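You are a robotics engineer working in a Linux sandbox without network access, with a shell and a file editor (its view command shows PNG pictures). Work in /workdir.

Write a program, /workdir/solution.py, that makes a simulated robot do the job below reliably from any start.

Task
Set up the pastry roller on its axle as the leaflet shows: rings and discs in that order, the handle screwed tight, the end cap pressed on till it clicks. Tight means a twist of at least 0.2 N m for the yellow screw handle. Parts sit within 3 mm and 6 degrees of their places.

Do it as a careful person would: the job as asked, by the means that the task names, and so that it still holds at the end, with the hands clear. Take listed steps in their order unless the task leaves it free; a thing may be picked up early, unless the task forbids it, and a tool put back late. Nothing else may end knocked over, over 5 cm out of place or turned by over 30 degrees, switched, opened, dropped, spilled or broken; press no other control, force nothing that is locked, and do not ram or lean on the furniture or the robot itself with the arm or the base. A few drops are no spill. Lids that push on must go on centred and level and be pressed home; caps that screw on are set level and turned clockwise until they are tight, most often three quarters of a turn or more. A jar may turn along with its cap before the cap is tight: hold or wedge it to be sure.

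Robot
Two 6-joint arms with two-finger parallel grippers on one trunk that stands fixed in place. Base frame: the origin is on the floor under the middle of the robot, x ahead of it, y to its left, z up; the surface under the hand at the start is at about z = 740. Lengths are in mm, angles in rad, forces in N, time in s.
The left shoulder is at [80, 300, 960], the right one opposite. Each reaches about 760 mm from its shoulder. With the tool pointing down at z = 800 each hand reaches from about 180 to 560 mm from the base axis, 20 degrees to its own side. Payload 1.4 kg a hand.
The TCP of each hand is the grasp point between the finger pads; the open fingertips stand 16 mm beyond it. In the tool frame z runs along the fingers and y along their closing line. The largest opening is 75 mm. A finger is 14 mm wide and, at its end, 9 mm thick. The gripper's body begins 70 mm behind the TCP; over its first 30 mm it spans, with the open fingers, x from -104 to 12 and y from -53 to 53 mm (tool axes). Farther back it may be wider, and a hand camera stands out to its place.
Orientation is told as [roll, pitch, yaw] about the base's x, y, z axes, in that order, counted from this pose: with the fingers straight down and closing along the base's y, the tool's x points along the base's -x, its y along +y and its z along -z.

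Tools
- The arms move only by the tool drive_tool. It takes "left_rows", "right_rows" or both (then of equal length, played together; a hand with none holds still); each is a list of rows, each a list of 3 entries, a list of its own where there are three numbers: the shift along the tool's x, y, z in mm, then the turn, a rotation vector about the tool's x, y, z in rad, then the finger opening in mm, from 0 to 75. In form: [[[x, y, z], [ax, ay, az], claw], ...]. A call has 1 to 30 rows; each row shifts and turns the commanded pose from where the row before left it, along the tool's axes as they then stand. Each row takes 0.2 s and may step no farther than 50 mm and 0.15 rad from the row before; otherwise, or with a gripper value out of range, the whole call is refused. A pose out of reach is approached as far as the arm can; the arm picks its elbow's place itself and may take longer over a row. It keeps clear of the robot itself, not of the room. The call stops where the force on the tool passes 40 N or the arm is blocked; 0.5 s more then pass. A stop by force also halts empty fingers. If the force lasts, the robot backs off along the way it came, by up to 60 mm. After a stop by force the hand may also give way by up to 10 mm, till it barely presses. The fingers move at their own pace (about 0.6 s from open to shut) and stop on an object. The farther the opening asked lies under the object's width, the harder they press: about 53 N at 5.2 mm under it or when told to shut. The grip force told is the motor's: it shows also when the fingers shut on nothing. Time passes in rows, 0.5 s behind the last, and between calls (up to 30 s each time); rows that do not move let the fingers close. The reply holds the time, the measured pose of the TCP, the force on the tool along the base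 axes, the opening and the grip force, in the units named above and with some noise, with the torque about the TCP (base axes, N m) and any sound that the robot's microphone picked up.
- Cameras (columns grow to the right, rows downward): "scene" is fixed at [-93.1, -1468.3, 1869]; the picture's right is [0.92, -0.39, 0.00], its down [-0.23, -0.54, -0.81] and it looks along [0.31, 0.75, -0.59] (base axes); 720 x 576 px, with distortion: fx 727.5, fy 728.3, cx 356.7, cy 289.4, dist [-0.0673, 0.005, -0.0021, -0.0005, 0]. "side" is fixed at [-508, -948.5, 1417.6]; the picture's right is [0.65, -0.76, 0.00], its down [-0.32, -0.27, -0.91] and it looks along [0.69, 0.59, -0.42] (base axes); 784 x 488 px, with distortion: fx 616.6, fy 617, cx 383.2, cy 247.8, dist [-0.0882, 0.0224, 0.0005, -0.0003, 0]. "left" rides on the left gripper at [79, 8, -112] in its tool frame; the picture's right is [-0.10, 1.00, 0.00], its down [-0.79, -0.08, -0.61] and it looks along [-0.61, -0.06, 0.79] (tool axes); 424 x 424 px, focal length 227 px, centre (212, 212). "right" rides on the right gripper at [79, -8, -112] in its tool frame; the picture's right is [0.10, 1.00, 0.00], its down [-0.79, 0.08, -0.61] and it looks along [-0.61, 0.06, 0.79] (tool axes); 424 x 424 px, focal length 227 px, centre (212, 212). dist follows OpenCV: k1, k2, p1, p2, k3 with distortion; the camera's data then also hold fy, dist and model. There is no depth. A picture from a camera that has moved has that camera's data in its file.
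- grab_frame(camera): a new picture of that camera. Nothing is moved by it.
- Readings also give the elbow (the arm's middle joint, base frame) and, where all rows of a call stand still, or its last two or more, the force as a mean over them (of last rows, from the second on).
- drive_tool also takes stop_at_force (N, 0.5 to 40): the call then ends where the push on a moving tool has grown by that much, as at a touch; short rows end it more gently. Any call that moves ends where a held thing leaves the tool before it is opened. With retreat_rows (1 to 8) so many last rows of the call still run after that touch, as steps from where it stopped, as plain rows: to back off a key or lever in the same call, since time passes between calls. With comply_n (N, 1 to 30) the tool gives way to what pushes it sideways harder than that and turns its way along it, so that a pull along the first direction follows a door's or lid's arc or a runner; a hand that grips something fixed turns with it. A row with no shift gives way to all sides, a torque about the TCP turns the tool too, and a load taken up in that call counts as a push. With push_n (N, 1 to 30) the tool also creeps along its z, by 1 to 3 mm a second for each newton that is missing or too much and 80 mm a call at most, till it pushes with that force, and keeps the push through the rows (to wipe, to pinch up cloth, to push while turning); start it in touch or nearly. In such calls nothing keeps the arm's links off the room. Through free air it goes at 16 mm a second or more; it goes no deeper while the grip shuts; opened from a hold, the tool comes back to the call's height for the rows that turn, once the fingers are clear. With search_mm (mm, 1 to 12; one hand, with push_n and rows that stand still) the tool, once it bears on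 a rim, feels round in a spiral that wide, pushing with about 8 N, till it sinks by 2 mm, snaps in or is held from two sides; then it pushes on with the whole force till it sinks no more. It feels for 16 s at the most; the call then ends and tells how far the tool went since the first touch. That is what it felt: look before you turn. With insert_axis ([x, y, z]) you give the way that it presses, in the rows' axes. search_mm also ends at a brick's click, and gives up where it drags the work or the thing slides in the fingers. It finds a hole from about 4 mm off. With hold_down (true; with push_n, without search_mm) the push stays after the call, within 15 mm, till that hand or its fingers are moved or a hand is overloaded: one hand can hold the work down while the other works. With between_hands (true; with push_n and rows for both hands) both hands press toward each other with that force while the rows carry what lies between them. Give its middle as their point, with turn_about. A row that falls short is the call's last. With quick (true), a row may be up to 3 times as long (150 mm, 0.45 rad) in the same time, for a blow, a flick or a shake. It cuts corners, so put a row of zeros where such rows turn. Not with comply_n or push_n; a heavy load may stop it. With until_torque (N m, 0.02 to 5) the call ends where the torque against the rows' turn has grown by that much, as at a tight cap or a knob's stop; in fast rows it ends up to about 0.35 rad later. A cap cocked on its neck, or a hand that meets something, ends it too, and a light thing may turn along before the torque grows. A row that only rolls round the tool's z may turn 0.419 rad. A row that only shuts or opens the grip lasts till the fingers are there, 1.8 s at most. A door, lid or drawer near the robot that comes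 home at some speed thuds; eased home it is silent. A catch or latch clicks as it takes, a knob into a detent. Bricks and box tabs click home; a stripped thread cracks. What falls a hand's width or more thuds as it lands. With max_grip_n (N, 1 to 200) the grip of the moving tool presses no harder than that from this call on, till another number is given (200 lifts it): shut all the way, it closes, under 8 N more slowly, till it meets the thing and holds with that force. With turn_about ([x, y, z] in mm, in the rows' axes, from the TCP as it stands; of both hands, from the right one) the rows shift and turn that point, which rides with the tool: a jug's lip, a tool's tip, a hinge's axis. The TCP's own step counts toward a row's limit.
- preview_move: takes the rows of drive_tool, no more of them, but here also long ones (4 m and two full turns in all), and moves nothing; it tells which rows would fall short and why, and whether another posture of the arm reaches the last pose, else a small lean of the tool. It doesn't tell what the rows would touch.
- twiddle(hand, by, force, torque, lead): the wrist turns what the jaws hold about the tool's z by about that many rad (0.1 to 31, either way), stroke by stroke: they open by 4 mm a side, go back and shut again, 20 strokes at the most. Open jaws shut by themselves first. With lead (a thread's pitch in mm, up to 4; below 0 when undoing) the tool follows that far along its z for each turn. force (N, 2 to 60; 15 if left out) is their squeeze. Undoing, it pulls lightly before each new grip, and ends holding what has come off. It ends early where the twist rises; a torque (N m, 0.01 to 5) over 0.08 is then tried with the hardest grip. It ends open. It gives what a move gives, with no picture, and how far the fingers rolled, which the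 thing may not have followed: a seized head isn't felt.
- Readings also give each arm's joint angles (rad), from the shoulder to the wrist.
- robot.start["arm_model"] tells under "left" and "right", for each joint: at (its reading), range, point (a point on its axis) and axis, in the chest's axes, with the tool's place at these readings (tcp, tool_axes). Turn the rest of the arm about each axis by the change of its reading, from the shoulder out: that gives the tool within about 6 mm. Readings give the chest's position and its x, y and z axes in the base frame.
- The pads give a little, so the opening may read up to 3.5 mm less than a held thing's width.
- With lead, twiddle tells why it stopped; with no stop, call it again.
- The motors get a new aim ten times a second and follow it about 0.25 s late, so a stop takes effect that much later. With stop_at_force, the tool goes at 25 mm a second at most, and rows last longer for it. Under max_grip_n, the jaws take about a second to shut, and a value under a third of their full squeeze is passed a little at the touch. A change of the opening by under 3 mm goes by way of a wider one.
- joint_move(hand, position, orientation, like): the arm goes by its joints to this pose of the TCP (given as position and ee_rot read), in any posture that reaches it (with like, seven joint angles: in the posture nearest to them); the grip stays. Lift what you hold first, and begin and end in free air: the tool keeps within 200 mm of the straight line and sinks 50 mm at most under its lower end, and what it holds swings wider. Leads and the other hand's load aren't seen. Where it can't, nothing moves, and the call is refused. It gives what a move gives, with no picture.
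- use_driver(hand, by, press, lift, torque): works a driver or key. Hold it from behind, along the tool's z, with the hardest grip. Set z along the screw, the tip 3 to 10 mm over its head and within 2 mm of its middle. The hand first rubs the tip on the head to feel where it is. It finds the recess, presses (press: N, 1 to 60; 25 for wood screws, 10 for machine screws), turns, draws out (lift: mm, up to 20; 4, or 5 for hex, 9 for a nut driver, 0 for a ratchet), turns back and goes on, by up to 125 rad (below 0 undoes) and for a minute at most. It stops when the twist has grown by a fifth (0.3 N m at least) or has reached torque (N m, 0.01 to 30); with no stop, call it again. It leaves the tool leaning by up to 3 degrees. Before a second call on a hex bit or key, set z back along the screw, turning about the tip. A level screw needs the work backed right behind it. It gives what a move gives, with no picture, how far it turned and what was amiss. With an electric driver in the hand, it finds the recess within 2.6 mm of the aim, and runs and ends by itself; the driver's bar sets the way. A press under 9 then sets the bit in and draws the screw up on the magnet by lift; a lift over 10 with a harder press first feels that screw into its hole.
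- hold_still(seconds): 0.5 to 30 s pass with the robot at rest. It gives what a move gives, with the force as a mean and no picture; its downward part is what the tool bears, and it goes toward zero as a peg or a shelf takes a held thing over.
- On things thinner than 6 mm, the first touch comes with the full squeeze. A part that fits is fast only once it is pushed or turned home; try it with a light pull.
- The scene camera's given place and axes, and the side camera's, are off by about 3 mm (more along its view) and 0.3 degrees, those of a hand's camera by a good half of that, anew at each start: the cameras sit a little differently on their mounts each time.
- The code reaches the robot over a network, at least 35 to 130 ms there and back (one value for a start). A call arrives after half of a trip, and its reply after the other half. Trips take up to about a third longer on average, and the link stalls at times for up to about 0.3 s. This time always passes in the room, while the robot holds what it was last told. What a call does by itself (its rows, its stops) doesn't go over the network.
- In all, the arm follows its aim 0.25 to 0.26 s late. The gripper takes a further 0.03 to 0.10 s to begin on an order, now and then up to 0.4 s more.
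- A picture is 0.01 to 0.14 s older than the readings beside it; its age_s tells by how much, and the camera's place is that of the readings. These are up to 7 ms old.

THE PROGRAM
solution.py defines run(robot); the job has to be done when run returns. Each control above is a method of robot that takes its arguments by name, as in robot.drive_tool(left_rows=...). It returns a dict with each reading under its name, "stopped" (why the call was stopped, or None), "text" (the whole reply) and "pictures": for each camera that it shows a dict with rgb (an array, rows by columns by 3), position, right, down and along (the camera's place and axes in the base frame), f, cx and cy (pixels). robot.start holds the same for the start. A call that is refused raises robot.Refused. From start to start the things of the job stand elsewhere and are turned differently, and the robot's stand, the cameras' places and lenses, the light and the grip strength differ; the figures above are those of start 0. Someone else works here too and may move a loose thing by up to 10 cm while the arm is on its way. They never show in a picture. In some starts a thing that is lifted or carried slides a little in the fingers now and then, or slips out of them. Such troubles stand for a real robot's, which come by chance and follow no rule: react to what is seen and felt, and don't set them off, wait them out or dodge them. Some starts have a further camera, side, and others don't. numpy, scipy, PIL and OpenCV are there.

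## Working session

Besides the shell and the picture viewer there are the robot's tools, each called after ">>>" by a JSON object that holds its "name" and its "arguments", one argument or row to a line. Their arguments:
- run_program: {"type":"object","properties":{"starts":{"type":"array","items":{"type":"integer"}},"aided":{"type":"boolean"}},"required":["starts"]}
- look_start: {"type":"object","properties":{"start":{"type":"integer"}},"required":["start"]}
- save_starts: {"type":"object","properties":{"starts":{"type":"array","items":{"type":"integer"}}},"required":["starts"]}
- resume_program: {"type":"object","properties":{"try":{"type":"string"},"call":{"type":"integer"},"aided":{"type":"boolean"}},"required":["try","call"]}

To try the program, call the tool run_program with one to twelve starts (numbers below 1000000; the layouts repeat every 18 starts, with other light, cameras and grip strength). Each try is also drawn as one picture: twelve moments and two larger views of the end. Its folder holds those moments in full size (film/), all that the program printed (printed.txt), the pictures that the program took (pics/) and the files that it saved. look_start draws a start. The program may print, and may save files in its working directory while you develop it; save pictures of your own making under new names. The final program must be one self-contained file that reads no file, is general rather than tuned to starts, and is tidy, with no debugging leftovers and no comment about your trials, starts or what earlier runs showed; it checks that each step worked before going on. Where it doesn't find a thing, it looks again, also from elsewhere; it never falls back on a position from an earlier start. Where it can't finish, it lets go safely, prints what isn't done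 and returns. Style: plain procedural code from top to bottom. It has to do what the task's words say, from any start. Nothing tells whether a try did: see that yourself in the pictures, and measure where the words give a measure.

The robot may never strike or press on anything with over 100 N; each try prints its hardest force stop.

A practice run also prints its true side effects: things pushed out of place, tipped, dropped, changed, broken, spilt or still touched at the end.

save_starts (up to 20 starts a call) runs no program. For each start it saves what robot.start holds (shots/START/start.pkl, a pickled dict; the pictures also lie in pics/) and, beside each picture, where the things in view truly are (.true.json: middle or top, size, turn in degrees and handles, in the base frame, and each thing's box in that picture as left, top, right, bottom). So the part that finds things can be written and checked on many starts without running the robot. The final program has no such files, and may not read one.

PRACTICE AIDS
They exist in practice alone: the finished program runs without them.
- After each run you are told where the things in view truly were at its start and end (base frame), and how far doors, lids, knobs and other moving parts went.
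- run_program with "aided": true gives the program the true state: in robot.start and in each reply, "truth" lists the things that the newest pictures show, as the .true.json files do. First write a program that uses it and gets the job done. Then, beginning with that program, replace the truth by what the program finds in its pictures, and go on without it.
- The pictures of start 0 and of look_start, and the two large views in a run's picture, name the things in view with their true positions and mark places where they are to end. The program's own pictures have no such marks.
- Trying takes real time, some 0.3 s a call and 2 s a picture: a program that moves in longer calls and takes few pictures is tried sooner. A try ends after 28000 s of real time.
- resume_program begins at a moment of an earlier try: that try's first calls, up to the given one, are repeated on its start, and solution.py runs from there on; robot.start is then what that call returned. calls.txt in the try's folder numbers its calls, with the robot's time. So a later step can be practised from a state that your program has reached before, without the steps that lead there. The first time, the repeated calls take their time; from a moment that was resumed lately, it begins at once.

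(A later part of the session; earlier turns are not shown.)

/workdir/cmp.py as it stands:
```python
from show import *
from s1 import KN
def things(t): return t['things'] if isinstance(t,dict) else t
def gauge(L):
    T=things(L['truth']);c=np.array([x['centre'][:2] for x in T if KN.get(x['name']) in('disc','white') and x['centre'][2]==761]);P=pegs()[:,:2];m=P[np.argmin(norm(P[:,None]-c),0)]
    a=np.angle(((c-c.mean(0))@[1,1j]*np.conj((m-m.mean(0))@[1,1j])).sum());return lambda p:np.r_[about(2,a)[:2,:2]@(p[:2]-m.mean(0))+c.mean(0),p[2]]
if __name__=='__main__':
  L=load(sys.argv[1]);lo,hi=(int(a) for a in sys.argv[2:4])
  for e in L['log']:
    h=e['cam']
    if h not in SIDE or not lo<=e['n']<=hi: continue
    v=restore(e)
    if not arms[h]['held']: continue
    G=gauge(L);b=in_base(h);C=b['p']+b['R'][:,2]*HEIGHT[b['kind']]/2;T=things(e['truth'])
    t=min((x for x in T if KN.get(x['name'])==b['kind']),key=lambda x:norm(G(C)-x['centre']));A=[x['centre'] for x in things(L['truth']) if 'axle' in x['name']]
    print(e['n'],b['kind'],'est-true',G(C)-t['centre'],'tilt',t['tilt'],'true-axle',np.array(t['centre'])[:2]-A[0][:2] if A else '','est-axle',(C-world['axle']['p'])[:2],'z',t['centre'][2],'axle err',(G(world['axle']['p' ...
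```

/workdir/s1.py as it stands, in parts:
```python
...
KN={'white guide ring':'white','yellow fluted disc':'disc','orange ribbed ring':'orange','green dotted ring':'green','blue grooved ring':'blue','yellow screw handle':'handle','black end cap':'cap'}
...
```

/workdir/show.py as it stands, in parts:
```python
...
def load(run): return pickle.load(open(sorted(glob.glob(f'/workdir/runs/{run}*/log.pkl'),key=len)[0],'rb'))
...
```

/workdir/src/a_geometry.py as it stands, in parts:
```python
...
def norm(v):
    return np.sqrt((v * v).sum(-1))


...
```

View /workdir/v/a.png

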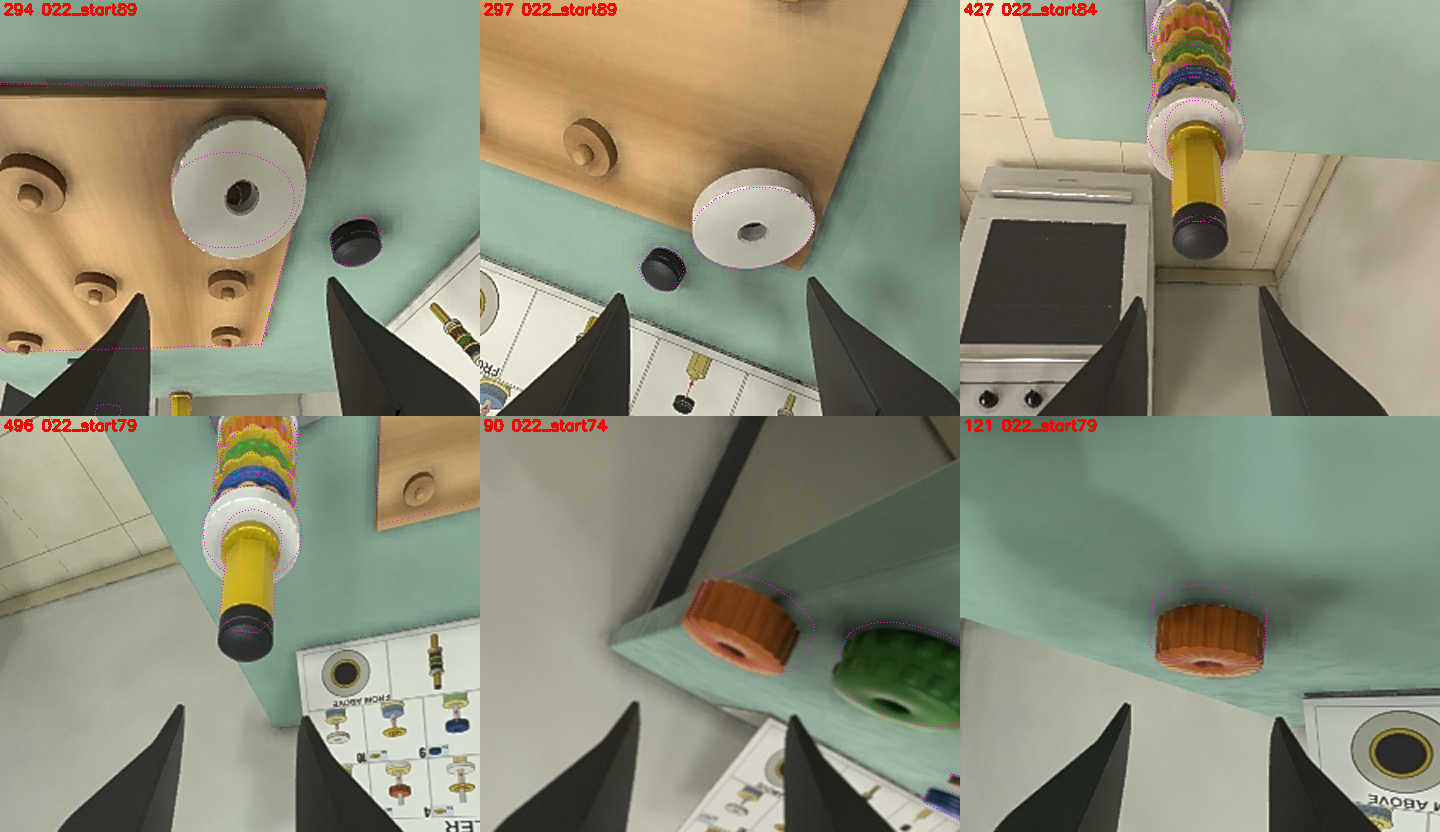

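```bash
cd /workdir && cat > t51.py <<'E'
# things that truly moved while not being handled
from cmp import *
for run in sys.argv[1:]:
  L=load(run);last={}
  for e in L['log']:
    if not e['truth']: continue
    a,w=pickle.loads(e['state']);T=things(e['truth']);held=[a[h]['held']['kind'] for h in a if a[h]['held']]
    for x in T:
        k=KN.get(x['name'],x['name']);c=np.array(x['centre'])
        if k in held or c[2]>800: continue
        prev=last.setdefault(k,[]);d=[norm(c-p[0]) for p in prev]
        if d and min(d)<(30 if k in('disc','white') or 'cookie' in k or 'strip' in k or 'leaf' in k else 999):
            i=int(np.argmin(d))
            if d[i]>2.5 or abs(x.get('tilt',0)-prev[i][1])>4: print(run,prev[i][2],'->',e['n'],k,prev[i][0],'->',c,'tilt',prev[i][1],x.get('tilt'))
            prev[i]=(c,x.get('tilt',0),e['n'])
        else: prev.append((c,x.get('tilt',0),e['n']))
E
python3 t51.py $(cd runs; ls -d 021* 022*) | cut -c1-130
```

```text
021_start54 81 -> 83 orange [ 521. -450.  749.] -> [ 463. -434.  749.] tilt 0 0
021_start57 109 -> 131 orange [519. -25. 749.] -> [450. 146. 765.] tilt 0 0
021_start65 274 -> 285 cap [633.  36. 749.] -> [698.  23. 749.] tilt 0 0
021_start65 426 -> 434 cap [698.  23. 749.] -> [654.  90. 749.] tilt 0 0
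021_start66 432 -> 458 disc [231. 186. 761.] -> [233. 189. 761.] tilt 0 0
021_start67 413 -> 440 cap [625. -35. 749.] -> [314.  58. 757.] tilt 0 0
022_start73 102 -> 122 orange [443. 287. 749.] -> [404. 174. 765.] tilt 0 0
022_start74 83 -> 90 orange [716. -43. 749.] -> [ 698. -108.  749.] tilt 0 0
022_start75 11 -> 13 blue [400. -77. 754.] -> [ 415. -127.  749.] tilt 13 0
022_start75 105 -> 130 orange [519. -25. 749.] -> [442.  24. 765.] tilt 0 0
022_start76 144 -> 146 green [584.  94. 749.] -> [638.  77. 749.] tilt 0 0
022_start77 28 -> 52 handle [599. -91. 772.] -> [366. 121. 780.] tilt 0 0
022_start77 144 -> 151 green [672. -44. 749.] -> [647. -78. 749.] tilt 0 0
022_start79 35 -> 64 green [581. -67. 749.] -> [361.  96. 765.] tilt 0 0
022_start79 111 -> 121 orange [710. -29. 749.] -> [677. -42. 749.] tilt 0 0
022_start79 313 -> 334 handle [564. 201. 772.] -> [356.  36. 780.] tilt 0 0
022_start89 151 -> 165 white [321. 265. 761.] -> [319. 271. 764.] tilt 0 25
022_start89 151 -> 179 green [217. 309. 749.] -> [383. 206. 765.] tilt 0 0
```

```bash
cd /workdir && sed -n '/\[151\]/,/\[180\]/p' runs/022_start89/say.txt | grep -v "refit\|bearing" | cut -c1-150 | awk '/settle/{n++;l=$0;next}{if(n)print " settle x" n substr(l,8);n=0;print}' | head -30; for r in 021_start57 022_start75 022_start73; do echo; sed -n '/PLAN orange/,/on axle orange/p' runs/$r/say.txt | grep "PLAN\|grip\|hold\|sink\|stir\|down\|NO WAY\|picture" | sed 's/  */ /g' | cut -c1-110 | tail -n +26 | grep -v picture | head -14; done
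```

```text
 [151] picture left
  seen green [218.2  314.33 740.  ] [-0.35  0.12  0.  ] [0. 0. 1.] 0.97 True [0.96 0.85 0.97]
 settle x8le [-0.14 -0.37  1.84]
  grip 46.4 [-1.01 -1.34 -0.34]
 [165] picture left
  hold [-6.   -0.04 17.24] [ 1.36 -0.06  0.91] [0. 0. 0.] 0.88 0.88 46.4
  travel left 2 22.0 [385.86 209.15 804.62]
 [167] picture left
  hold [-4.64 -0.1  18.15] [-0.07  0.08  0.04] [ 0.   -0.01  0.  ] 0.90 0.90 46.4
 [169] picture left
  hold [-4.72 -0.02 18.19] [-0.04  0.13 -0.05] [ 0.   -0.01  0.  ] 0.86 0.86 46.4
 settle x4le [ 0.16 -0.61 -0.85]
  sink [-0.59 -0.17 -1.55] [-3.   0.9  0.6]
PLAN green [383.92 209.69 756.  ] ('left', np.float64(-0.09736089229662634), np.float64(0.5235987755982988), None)
  travel left 1 22.0 [381.43 209.94 814.33]
 [179] picture left
  seen green [384.29 209.73 756.  ] [0.38 0.04 0.  ] [0. 0. 1.] 0.98 True [0.99 0.86 0.98]
 settle x2le [ 0.24 -0.69 -0.12]
  grip 44.8 [ 0.24 -0.69 -0.12]
 [186] picture left
  hold [ 4.74 -0.01 12.52] [ 0.44 -0.38  0.08] [-0.01  0.02  0.01] 0.89 0.89 44.8
  travel left 2 22.0 [435.97 -25.55 976.48]
 [188] picture left
  hold [ 5.19 -0.39 12.61] [-0.14  0.01  0.15] [-0.01 -0.01  0.  ] 0.79 0.79 44.8
 [190] picture left
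  hold [ 5.04 -0.38 12.75] [ 0.06  0.12 -0.04] [-0.01 -0.01  0.01] 0.83 0.83 44.8
 settle x5le [-0.49 -0.34 -0.51]
  sink [-0.35 -0.22  1.92] [ 0.9 -1.1  0.9]
  sink [-0.15  0.24  4.53] [ 0.1 -0.3  0. ]
  stir 1.5 [-3.69  1.12 -6.29] [ 0.8 -1.1 -0.8]

 grip 44.8 [ 1.27 -0.66 1.26]
 hold [ 7.75 -0. 11.92] [ 0.86 -0. -0.11] [ 0. 0. -0.] 0.82 0.82 44.8
 hold [ 8.61 -0. 11.8 ] [ 0.21 -0.08 -0. ] [-0.01 -0.01 0.01] 0.84 0.84 44.8
 hold [ 8.82 -0.08 11.8 ] [ 0.17 -0.02 -0.11] [-0. 0. 0.] 0.84 0.84 44.8
 sink [ 0.2 0.5 -0.64] [ 3.7 -2.8 1. ]
 sink [-0.21 -0.33 1.73] [ 3.4 -2.5 0.6]
 down 93.33457253750076 [ -0.99 -0.86 -86.16] [ 1.9 -2.4 0.4]

 grip 43.7 [ 0.87 -0.26 0.75]
 hold [ 6.98 0. 11.89] [-1.51 0.78 -0.13] [-0.01 -0.03 0.01] 0.58 0.70 43.7
 hold [ 5.47 0.78 11.76] [ 4.75 -0.87 1.95] [-0.04 0.02 0.03] 0.31 0.83 43.4
 hold [10.21 -0.1 13.71] [0.03 0.09 0.09] [ 0. -0. -0.] 0.85 0.85 43.4
 sink [ 3.37 -3.18 10.31] [ 2.5 -2.5 1.2]
 stir 2 [ 1.87 -2.01 10.15] [ 4.2 -2.5 3.8]
 stir 4 [ -3.83 3. -16.71] [-0.7 1.2 -0.6]
 sink [-0.88 0.41 -0.22] [ 4.5 -3.7 0.2]
 down 100.24172348133315 [ -1.9 1.13 -35.65] [-0.6 0. 0.7]

PLAN orange [405.4 180.04 756. ] ('left', np.float64(-0.15974136169596861), np.float64(0.5235987755982988), No
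 grip 46.7 [ 0.01 -0.07 -1.27]
 hold [ 3.92 0.03 11.68] [ 0.9 -0.52 -0.39] [ 0. -0. -0.] 0.85 0.85 46.7
 hold [ 4.81 -0.49 11.29] [ 0.29 -0.3 -0.36] [-0.01 0.02 0. ] 0.73 0.73 46.7
 hold [ 5.1 -0.79 10.93] [ 0.33 -0.15 -0.19] [-0. 0.02 0. ] 0.74 0.74 46.7
 sink [-0.35 -0.32 -3.64] [ 5. -4.3 1. ]
 sink [ 0.67 0.8 -0.92] [ 3.1 -3.4 -0.3]
 down 79.85874096982224 [ -0.24 0.35 -77.37] [ 0.8 -0.5 1.1]
```

```bash
cd /workdir && wc -l src/*.py && cat src/a_geometry.py src/a_zdev.py src/b_motion.py
```

```text
  179 src/a_geometry.py
    4 src/a_zdev.py
  262 src/b_motion.py
  256 src/c_vision.py
  241 src/d_survey.py
  212 src/e_looking.py
  536 src/f_handling.py
  145 src/g_screwing.py
   48 src/h_job.py
 1883 total
"""Set up the pastry roller: rings and discs on the axle, handle screwed tight, end cap clicked on.

Lengths are in mm and angles in rad, in the robot's base frame.
"""
from contextlib import suppress

import cv2
import numpy as np
from scipy.optimize import least_squares

TABLE_Z = 740.0
ORDER = ["white", "disc", "orange", "disc", "green", "disc", "blue", "disc", "white"]
NAMES = {"white": "white guide ring", "disc": "fluted disc", "orange": "orange ring", "green": "green ring",
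         "blue": "blue ring", "handle": "screw handle", "cap": "end cap"}
HEIGHT = {"white": 10, "disc": 10, "orange": 18, "green": 18, "blue": 18, "handle": 64, "cap": 17.5}
RADIUS = {"white": 28, "disc": 26.5, "orange": 24, "green": 24, "blue": 24, "handle": 17, "cap": 14}
BOARD_HALF, BOARD_TOP, PEG_PITCH, PEG_SEAT = 122.0, 8.0, 86.0, 16.0
AXLE_SEAT, AXLE_TIP, SPIGOT = 74.0, 201.0, 7.0
TIGHT = 0.35  # N m: the twist that the handle must bear, with a margin over the 0.2 asked for
LEAFLET_LEAN = 0.57
PLATE = np.array([35.5, 45.5, 6.5])  # half depth, half width and height of the plate under the axle

UP = np.array([0.0, 0.0, 1.0])
DOWN = np.diag([-1.0, 1.0, -1.0])
SIDE = {"left": 1, "right": -1}

arms = {}
world = {}


class Unfinished(Exception):
    """The job cannot be taken any further."""


# ---------------------------------------------------------------- geometry

def norm(v):
    return np.sqrt((v * v).sum(-1))


def wrap(angle, period=2 * np.pi):
    return (angle + period / 2) % period - period / 2


def rotation(vector):
    return cv2.Rodrigues(np.asarray(vector, float))[0]


def rotation_vector(R):
    skew = (R[..., [2, 0, 1], [1, 2, 0]] - R[..., [1, 2, 0], [2, 0, 1]]) / 2
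    angle = np.arctan2(norm(skew), (np.trace(R, axis1=-2, axis2=-1) - 1) / 2)
    return skew / np.sinc(angle / np.pi)[..., None]


def about(axis, angle):
    """Rotation matrices about base axis 0, 1 or 2."""
    i, j = (axis + 1) % 3, (axis + 2) % 3
    R = np.zeros(np.shape(angle) + (3, 3))
    R[..., axis, axis] = 1
    R[..., i, i] = R[..., j, j] = np.cos(angle)
    R[..., j, i] = np.sin(angle)
    R[..., i, j] = -np.sin(angle)
    return R


def turned(R, v):
    return np.einsum("...ij,...j->...i", R, v)


def attitude(yaw, tilt):
    """Tool axes with a level closing line and the fingers leaning by tilt toward the heading yaw."""
    return about(2, yaw) @ about(1, -tilt) @ DOWN


def yaw_and_tilt(R):
    yaw = np.arctan2(-R[0, 1], R[1, 1])
    return yaw, np.arctan2(R[0, 2] * np.cos(yaw) + R[1, 2] * np.sin(yaw), -R[2, 2])


def heading(yaw):
    return np.stack([np.cos(yaw), np.sin(yaw), 0 * yaw], -1)


def circle(radius, z, count=36):
    return radius * heading(np.arange(count) * 2 * np.pi / count) + z * UP


def drum(radius, low, high, count=36):
    return np.vstack([circle(radius, low, count), circle(radius, high, count)])


def slab(half, low, high):
    return np.array([[x, y, z] for x in (-half, half) for y in (-half, half) for z in (low, high)], float)


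# ---------------------------------------------------------------- arm model

JOINT_LOW = np.array([-2.583, -1.536, 0.035, -1.536, 0.035, -2.059])
JOINT_HIGH = np.array([3.019, 2.059, 3.054, 1.536, 3.107, 2.059])
UPPER_ARM, FOREARM, FOREARM_ANGLE = 264.0, np.hypot(245, 60), np.arctan2(245, 60)
WRIST_DROP, WRIST_TO_TCP = 74.0, np.array([44.0, 0.0, 166.3])

# What sets an arm's true pose apart from its readings, and how large each term is apt to be.
OFFSETS, SHIFT, LEAN, LENGTHS = slice(0, 6), slice(6, 9), slice(9, 11), slice(11, 13)
SAG, TOOL, MOUNT, PLAY = slice(13, 17), slice(17, 20), slice(20, 23), 23
ERROR_SPREAD = np.r_[0.02, 0.03, 0.03, 0.08, 0.04, 0.04, 20, 8, 8, 0.01, 0.02, 2, 2,
                     [0.005] * 4, [0.8] * 3, [0.003] * 3, 0.0007]
USUAL_PLAY = 0.0024
AS_READ = np.zeros(len(ERROR_SPREAD))


def arm_base(hand, errors):
    return np.array([60.0, 300.0 * SIDE[hand], 960.0]) + errors[SHIFT], rotation([*errors[LEAN], 0])


def link_pitches(q):
    fore = q[..., 1] + q[..., 2] - np.pi / 2
    return q[..., 1], fore + FOREARM_ANGLE, fore + q[..., 3] - np.pi / 2


def joint_errors(q, errors):
    upper, fore, wrist = np.sin(link_pitches(q))
    sag, zero = errors[SAG], 0 * upper
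    return errors[OFFSETS] + np.stack([zero, sag[0] * upper + sag[1] * fore, sag[2] * fore,
                                       sag[3] * wrist, zero, zero], -1)


def forward(hand, q, errors):
    """TCP, tool axes and the arm's corner points (elbow, wrist, wrist centre, wrist motor)."""
    side = SIDE[hand]
    q = q + joint_errors(q, errors)
    base, lean = arm_base(hand, errors)
    plane = lean @ about(2, -side * q[..., 0])
    upper, fore, last = (plane @ about(1, pitch) for pitch in link_pitches(q))
    elbow = base + 20 * plane[..., 0] + (UPPER_ARM + errors[LENGTHS][0]) * upper[..., 2]
    wrist = elbow + (FOREARM + errors[LENGTHS][1]) * fore[..., 2]
    centre = wrist - WRIST_DROP * last[..., 2]
    R = last @ about(0, side * (q[..., 4] - np.pi / 2)) @ about(2, side * q[..., 5]) @ DOWN
    return centre + R @ (WRIST_TO_TCP + errors[TOOL]), R, (elbow, wrist, centre, centre + 62 * last[..., 0])


def inverse(hand, p, R, errors):
    """Joint readings that bring the TCP to this pose; nan where it is out of reach."""
    side = SIDE[hand]
    base, lean = arm_base(hand, errors)
    centre = (p - R @ (WRIST_TO_TCP + errors[TOOL]) - base) @ lean
    swing = np.arctan2(centre[..., 1], centre[..., 0])
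    M = about(2, -swing) @ lean.T @ R @ DOWN
    pitch = np.arctan2(M[..., 0, 2], M[..., 2, 2])
    out = norm(centre[..., :2]) - 20 + WRIST_DROP * np.sin(pitch)
    up = centre[..., 2] + WRIST_DROP * np.cos(pitch)
    a, b = np.array([UPPER_ARM, FOREARM]) + errors[LENGTHS]
    with np.errstate(invalid="ignore"):
        bend = np.arccos((out ** 2 + up ** 2 - a * a - b * b) / (2 * a * b))
    shoulder = np.arctan2(out, up) - np.arctan2(b * np.sin(bend), a + b * np.cos(bend))
    q = np.stack([-side * swing, shoulder, np.pi / 2 + bend - FOREARM_ANGLE,
                  np.pi / 2 + pitch - shoulder - bend + FOREARM_ANGLE,
                  np.pi / 2 - side * np.arcsin(np.clip(M[..., 1, 2], -1, 1)),
                  side * np.arctan2(M[..., 1, 0], M[..., 1, 1])], -1)
    return q - joint_errors(q - joint_errors(q, errors), errors)


def link_angles(q, play, errors):
    """The first joint's link trails its motor by some play, on the side it last moved from."""
    return q - np.multiply.outer(play, np.eye(6)[0]) * (USUAL_PLAY + errors[PLAY])


def tool_pose(hand):
    arm = arms[hand]
    return forward(hand, link_angles(arm["q"], arm["play"], arm["errors"]), arm["errors"])[:2]


def camera_pose(hand, q, play, errors):
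    p, R, _ = forward(hand, link_angles(q, play, errors), errors)
    place, axes = arms[hand]["camera"]
    R = R @ rotation(errors[MOUNT])
    return p + R @ place, R @ axes


np.set_printoptions(suppress=True, linewidth=220, precision=2)  #D
SAY = [None]  #D
def say(*a):  #D
    if SAY[0]: print(*a, file=SAY[0], flush=True)  #D

# ---------------------------------------------------------------- moving

FRICTION_LAG = np.array([3.4, 11, 7, 6, 6.5, 6]) / 1000
STIFFNESS = np.array([80, 90, 80, 40, 12, 12]) * 1000.0


def meet_arm(start, hand):
    """Set up an arm's state from the first readings."""
    roll, pitch, yaw = start[hand + "_ee_rot"]
    R, picture = about(2, yaw) @ about(1, pitch) @ about(0, roll) @ DOWN, start["pictures"][hand]
    q = np.delete(start[hand + "_joint angles"], 2)
    mount = (picture["position"] - np.array(start[hand + "_position"])) @ R, R.T @ axes_of(picture)
    arms[hand] = {"q": q, "aim": q, "lag": np.zeros(6), "bias": np.zeros(6), "play": 0.0, "errors": AS_READ,
                  "claw": 75.0, "width": start[hand + "_width"], "held": None, "sightings": [],
                  "failed grasps": [], "told": mount, "camera": mount}


def note(hand, reply, path=None):
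    """Take in the readings after a move that went along this path of joint angles."""
    arm, q = arms[hand], np.delete(reply[hand + "_joint angles"], 2)
    swings = [q[0]] if path is None else path[:, 0] + np.linspace(1, 0, len(path), False)[::-1] * (q[0] - path[-1, 0])
    for step in np.diff([arm["q"][0], *swings]):
        arm["play"] = np.clip(arm["play"] + step / USUAL_PLAY, -1, 1)
    arm.update(q=q, width=reply[hand + "_width"], force=np.array(reply[hand + "_wrist_force"]),
               torque=np.array(reply[hand + "_ft_torque"]))
    world["heard"] += reply["text"].partition("heard:")[2].partition("\n")[0]


def lead(hand, path, push):
    """Aims for these joint angles that lead by the joints' friction, and by what presses the hand down with push."""
    arm, aims = arms[hand], []
    for step, q in zip(np.diff([arm["q"], *path], axis=0), path):
        arm["lag"] = arm["lag"] + (np.sign(step) * FRICTION_LAG - arm["lag"]) * (1 - np.exp(-abs(step) / 0.0015))
        heights = forward(hand, q + 0.001 * np.eye(7, 6), AS_READ)[0][:, 2] * 1000
        aims.append(q + arm["bias"] + arm["lag"] - push * (heights[:6] - heights[6]) / STIFFNESS)
    p, R, _ = forward(hand, np.array([arm["aim"], aims[0]]), AS_READ)
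    extra = int(max(norm(p[1] - p[0]) / 40, norm(rotation_vector(R[0].T @ R[1])) / 0.135))
    return np.vstack([np.linspace(arm["aim"], aims[0], extra + 1, endpoint=False), aims])


def drive(robot, hand, aims, path=None, **options):
    """Send the arm through these aims, of which the first is its present one. True unless it was stopped."""
    arm = arms[hand]
    p, R, _ = forward(hand, np.array(aims), AS_READ)
    rows = [[((p[i + 1] - p[i]) @ R[i]).tolist(), rotation_vector(R[i].T @ R[i + 1]).tolist(), float(arm["claw"])]
            for i in range(len(aims) - 1)]
    reply = robot.drive_tool(**{hand + "_rows": rows}, **options)
    note(hand, reply, None if reply["stopped"] else path)
    arm["aim"], fell_short = aims[-1], "out of reach" in reply["text"]
    if reply["stopped"] or fell_short:
        arm.update(aim=arm["q"], lag=np.zeros(6), bias=np.zeros(6))
    if fell_short:
        with suppress(robot.Refused):  # an absolute move makes the robot's aim known again
            robot.joint_move(hand=hand, position=list(reply[hand + "_position"]),
                             orientation=list(reply[hand + "_ee_rot"]), like=list(reply[hand + "_joint angles"]))
    return not reply["stopped"]


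def follow(robot, hand, path, push=None, **options):
    """Drive through these joint angles, one row each. True unless the arm was stopped.

    A push tells that the hand is in touch with something. In free air the arm's sag is learnt from where it ends.
    """
    arm = arms[hand]
    for first in range(0, len(path), 26):
        stretch = path[first:first + 26]
        if not drive(robot, hand, lead(hand, stretch, push or 0), stretch, **options):
            return False
    if push is None:
        miss = path[-1] - arm["q"]
        arm["bias"] = arm["bias"] + 0.6 * miss / max(1, abs(miss).max() / 0.02)
    return True


def eased(hand, first, last):
    """Joint angles from one posture to another, starting and ending gently."""
    p, R, _ = forward(hand, np.linspace(first, last, 9), AS_READ)
    turn = max(norm(rotation_vector(R[i].T @ R[i + 1])) for i in range(8))
    count = int(8 * max(norm(np.diff(p, axis=0)).max() / 26, turn / 0.075)) + 2
    return first + (last - first) * (0.5 - 0.5 * np.cos(np.arange(1, count + 1) * np.pi / count))[:, None]


def trace(robot, hand, places, axes, **options):
    """Move the TCP through these poses, one row each."""
    arm = arms[hand]
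    path = inverse(hand, places, axes, arm["errors"])
    if np.isnan(path).any():
        raise Unfinished("a move is out of the arm's reach")
    play, link = arm["play"], link_angles(arm["q"], arm["play"], arm["errors"])[0]
    for q in path:
        play, link = np.clip(play + (q[0] - link) / 0.0006, -1, 1), q[0]
        q[0] += play * (USUAL_PLAY + arm["errors"][PLAY])
    return follow(robot, hand, path, **options)


def glide(robot, hand, p, R, step=12.0, **options):
    """Move the TCP in a straight line."""
    p0, R0 = tool_pose(hand)
    turn = rotation_vector(R @ R0.T)
    count = int(max(norm(p - p0) / step, norm(turn) / 0.06)) + 1
    shares = np.arange(1, count + 1) / count
    axes = np.array([rotation(share * turn) @ R0 for share in shares])
    return trace(robot, hand, p0 + shares[:, None] * (p - p0), axes, **options)


def settle(robot, hand, p, R, across=1.0, upright=1.2):
    """Correct for the joints' friction until the TCP rests at this pose. False if it stays clearly short of it."""
    for _ in range(8):
        miss = tool_pose(hand)[0] - p
        say("   settle", miss)  #D
        if norm(miss[:2]) < across and abs(miss[2]) < upright:
            break
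        glide(robot, hand, p, R)
    return norm(tool_pose(hand)[0] - p) < 4.5


def relax(robot, hand):
    """Stop pressing: bring the aim back to where the hand is."""
    follow(robot, hand, np.array([arms[hand]["q"]] * 2), push=0)


def set_claw(robot, hand, opening, force=200):
    arms[hand]["claw"] = opening
    drive(robot, hand, [arms[hand]["aim"]] * 3, max_grip_n=force)


# ---------------------------------------------------------------- keeping clear

SHELF = np.array([[-70, -425, 790], [170, 425, 850]])
MAST = np.array([-46, 0])


def hand_balls(hand, opening):
    """The gripper and its camera as balls (x, y, z, radius) in the tool frame; the first 16 are the fingertips."""
    rows = [(11.5, -2.5, 2.5, 9, 2), (4, -7, 2.5, 9, 3), (-5, -13, 2.5, 11, 3), (-18, -24, 3, 14, 3),
            (-33, -34, 3, 18, 3), (-48, -48, 2, 22, 4), (-64, -94, 2, 24, 6)]
    balls = [[x, side * (opening + thick) / 2, z, thick / 2 + 0.5]
             for z, low, high, thick, count in rows for x in np.linspace(low, high, count) for side in (-1, 1)]
    balls += [[x, y, -87, 18] for x in np.linspace(-88, -4, 4) for y in np.linspace(-38, 38, 4)]
    balls += [[-44, 0, z, 33] for z in (-120, -150)] + [[x, 8 * SIDE[hand], -112, 11] for x in (15, 40)]
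    return np.array(balls + [[79, 8 * SIDE[hand], -112, 20]], float)


def arm_balls(hand, q, opening, held=None):
    """Centres and radii of balls that cover the hand, what it holds, the wrist and the forearm."""
    p, R, (elbow, wrist, centre, motor) = forward(hand, q, arms[hand]["errors"])
    balls = hand_balls(hand, opening)
    if held:
        rim = RADIUS[held["kind"]] - 8
        points = held["p"] + drum(rim, 6, max(6, HEIGHT[held["kind"]] - 6), 6) @ held["R"].T
        balls = np.vstack([balls, np.c_[points, np.full(len(points), 8)]])
    across = 14 * heading(np.pi / 2 - SIDE[hand] * q[..., 0])
    links = [wrist + share * (elbow - wrist) + side * across for share in (0, 0.13, 0.27, 0.45) for side in (-1, 1)]
    links += [centre, motor, (centre + wrist) / 2, wrist + 0.65 * (elbow - wrist)]
    centres = np.concatenate([p[..., None, :] + balls[:, :3] @ np.swapaxes(R, -1, -2), np.stack(links, -2)], -2)
    return centres, np.r_[balls[:, 3], [35] * 8, [38] * 4]


def posts(skip=None):
    """What stands on the table as upright cylinders: x, y, radius, top."""
    found = [[*part["p"][:2], RADIUS[part["kind"]], part["p"][2] + HEIGHT[part["kind"]] + 25 * norm(part["R"][:2, 2])]
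             for part in world["parts"] + world["stack"] if part is not skip]
    found += [[*peg[:2], 12, peg[2] + 7] for peg in pegs()]
    if "axle" in world:
        x, y, z = world["axle"]["p"]
        found += [[x, y, 26, z + 45], [x, y, 17, z + AXLE_SEAT], [x, y, 6, z + AXLE_TIP]]
    else:
        found += [[*world["board"]["p"][:2], 400, TABLE_Z + AXLE_TIP]]
    return np.array(found)


def outside(excess):
    return norm(np.maximum(excess, 0)) + np.minimum(excess.max(-1), 0)


def clearance(hand, q, opening, held=None, skip=None, floor=TABLE_Z, slack=0.05):
    """Least room between the arm in these postures and all else; far below zero where a joint is near its limit."""
    reachable = ((q > JOINT_LOW + slack) & (q < JOINT_HIGH - slack)).all(-1) & (q[..., 2] > 0.4 + slack)
    result = np.full(reachable.shape, -99.0)
    q = q[reachable]
    centres, radii = arm_balls(hand, q, opening, held)
    height = centres[..., 2]
    fingertips = np.arange(len(radii)) < 16
    room = height - floor + 20 * fingertips * (floor == TABLE_Z)
    room = np.minimum(room, np.hypot(on_map(world["from clutter"], centres), np.maximum(height - TABLE_Z - 45, 0))
                      + 99 * fingertips)
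    as_read = centres + (forward(hand, q, AS_READ)[0] - forward(hand, q, arms[hand]["errors"])[0])[:, None]
    room = np.minimum(room, outside(np.maximum(SHELF[0] - as_read, as_read - SHELF[1])) - 15)
    room = np.minimum(room, norm(centres[..., :2] - MAST) - 90)
    on_board = abs((centres - world["board"]["p"]) @ world["board"]["R"]) - [BOARD_HALF, BOARD_HALF, BOARD_TOP]
    room = np.minimum(room, outside(on_board) + 10 * (on_board[..., :2].max(-1) < 0) * fingertips)
    room = np.minimum(room, np.maximum(before_leaflet(centres), height - TABLE_Z - 270))
    if "axle" in world:
        room = np.minimum(room, outside(abs(from_stand(centres)) - PLATE - 1))
    room = np.minimum(room, norm(centres[..., :2] - [60, 300 * SIDE[hand]]) - 60 + np.maximum(height - 1010, 0))
    for x, y, radius, top in posts(skip):
        aside, above = np.hypot(centres[..., 0] - x, centres[..., 1] - y) - radius, height - top
        room = np.minimum(room, np.hypot(np.maximum(aside, 0), np.maximum(above, 0)))
    other = "left" if hand == "right" else "right"
    if other != world["at work"]:  # else it is parked before this arm moves
        for point in forward(other, arms[other]["q"], AS_READ)[2]:
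            room = np.minimum(room, norm(centres - point) - 110)
    result[reachable] = (room - radii).min(-1)
    return result


def usual_margin(hand):
    return 22 if len(arms[hand]["sightings"]) > 2 else 50


def find_way(hand, goal, margin):
    """The shortest way to a posture, by up to two detours, that keeps this margin: a list of legs, or None."""
    arm = arms[hand]

    def room(q):
        return clearance(hand, q, max(arm["width"], arm["claw"]), arm["held"], floor=TABLE_Z + 1, slack=0.0)

    def length(first, last):
        return norm((last - first) * [450, 400, 350, 150, 120, 80])

    def passable(first, last):
        way = np.linspace(first, last, int(length(first, last) / min(14, margin)) + 2)
        needed = np.min([0 * way[:, 0] + margin] + [free - 3 + 0.12 * length(q, way) for q, free in ends], 0)
        return (room(way) >= needed).all()

    def detours(q):
        p, R, _ = forward(hand, q, arm["errors"])
        shifts = np.array([[-back, aside, up] for up in (0, 40, 90, 160, 240) for back in (0, 50, 110, 180, 260)
                           for aside in (0, -70, 70)])[1:] @ about(2, -SIDE[hand] * q[0]).T
        options = inverse(hand, p + shifts, np.array([R] * len(shifts)), arm["errors"])
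        return [q] + [option for option in options[room(options) > margin] if passable(q, option)]

    ends = [(q, room(q[None])[0]) for q in (arm["q"], goal)]
    if passable(arm["q"], goal):
        return [(arm["q"], goal)]
    arrivals = detours(goal)
    ways = [[arm["q"], a, b, goal] for a in detours(arm["q"]) for b in arrivals]
    for way in sorted(ways, key=lambda way: sum(map(length, way, way[1:])))[:400]:
        if passable(way[1], way[2]):
            return [(first, last) for first, last in zip(way, way[1:]) if first is not last]
    return None


def travel(robot, hand, goal):
    """Go to a posture, keeping clear of everything. False if there is no way or the move was stopped."""
    for margin in usual_margin(hand) * np.array([1, 0.55, 0.25]):
        legs = find_way(hand, goal, margin)
        if legs:
            say("  travel", hand, len(legs), margin, forward(hand, goal, arms[hand]["errors"])[0])  #D
            path = np.vstack([eased(hand, *leg) for leg in legs] + [goal] * 3)
            return follow(robot, hand, path) and abs(arms[hand]["q"] - goal).max() < 0.15
    say("  NO WAY", hand, arms[hand]["q"], goal, forward(hand, goal, arms[hand]["errors"])[0])  #D
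    return False


def park(robot, hand):
    """Swing an arm out to its own side, clear of the work and of the fixed cameras' view."""
    yaw = 0.8 * SIDE[hand]
    p = np.array([60, 300 * SIDE[hand], 1070]) + 220 * heading(np.float64(yaw))
    return travel(robot, hand, inverse(hand, p, attitude(yaw, 0.35), AS_READ))
```

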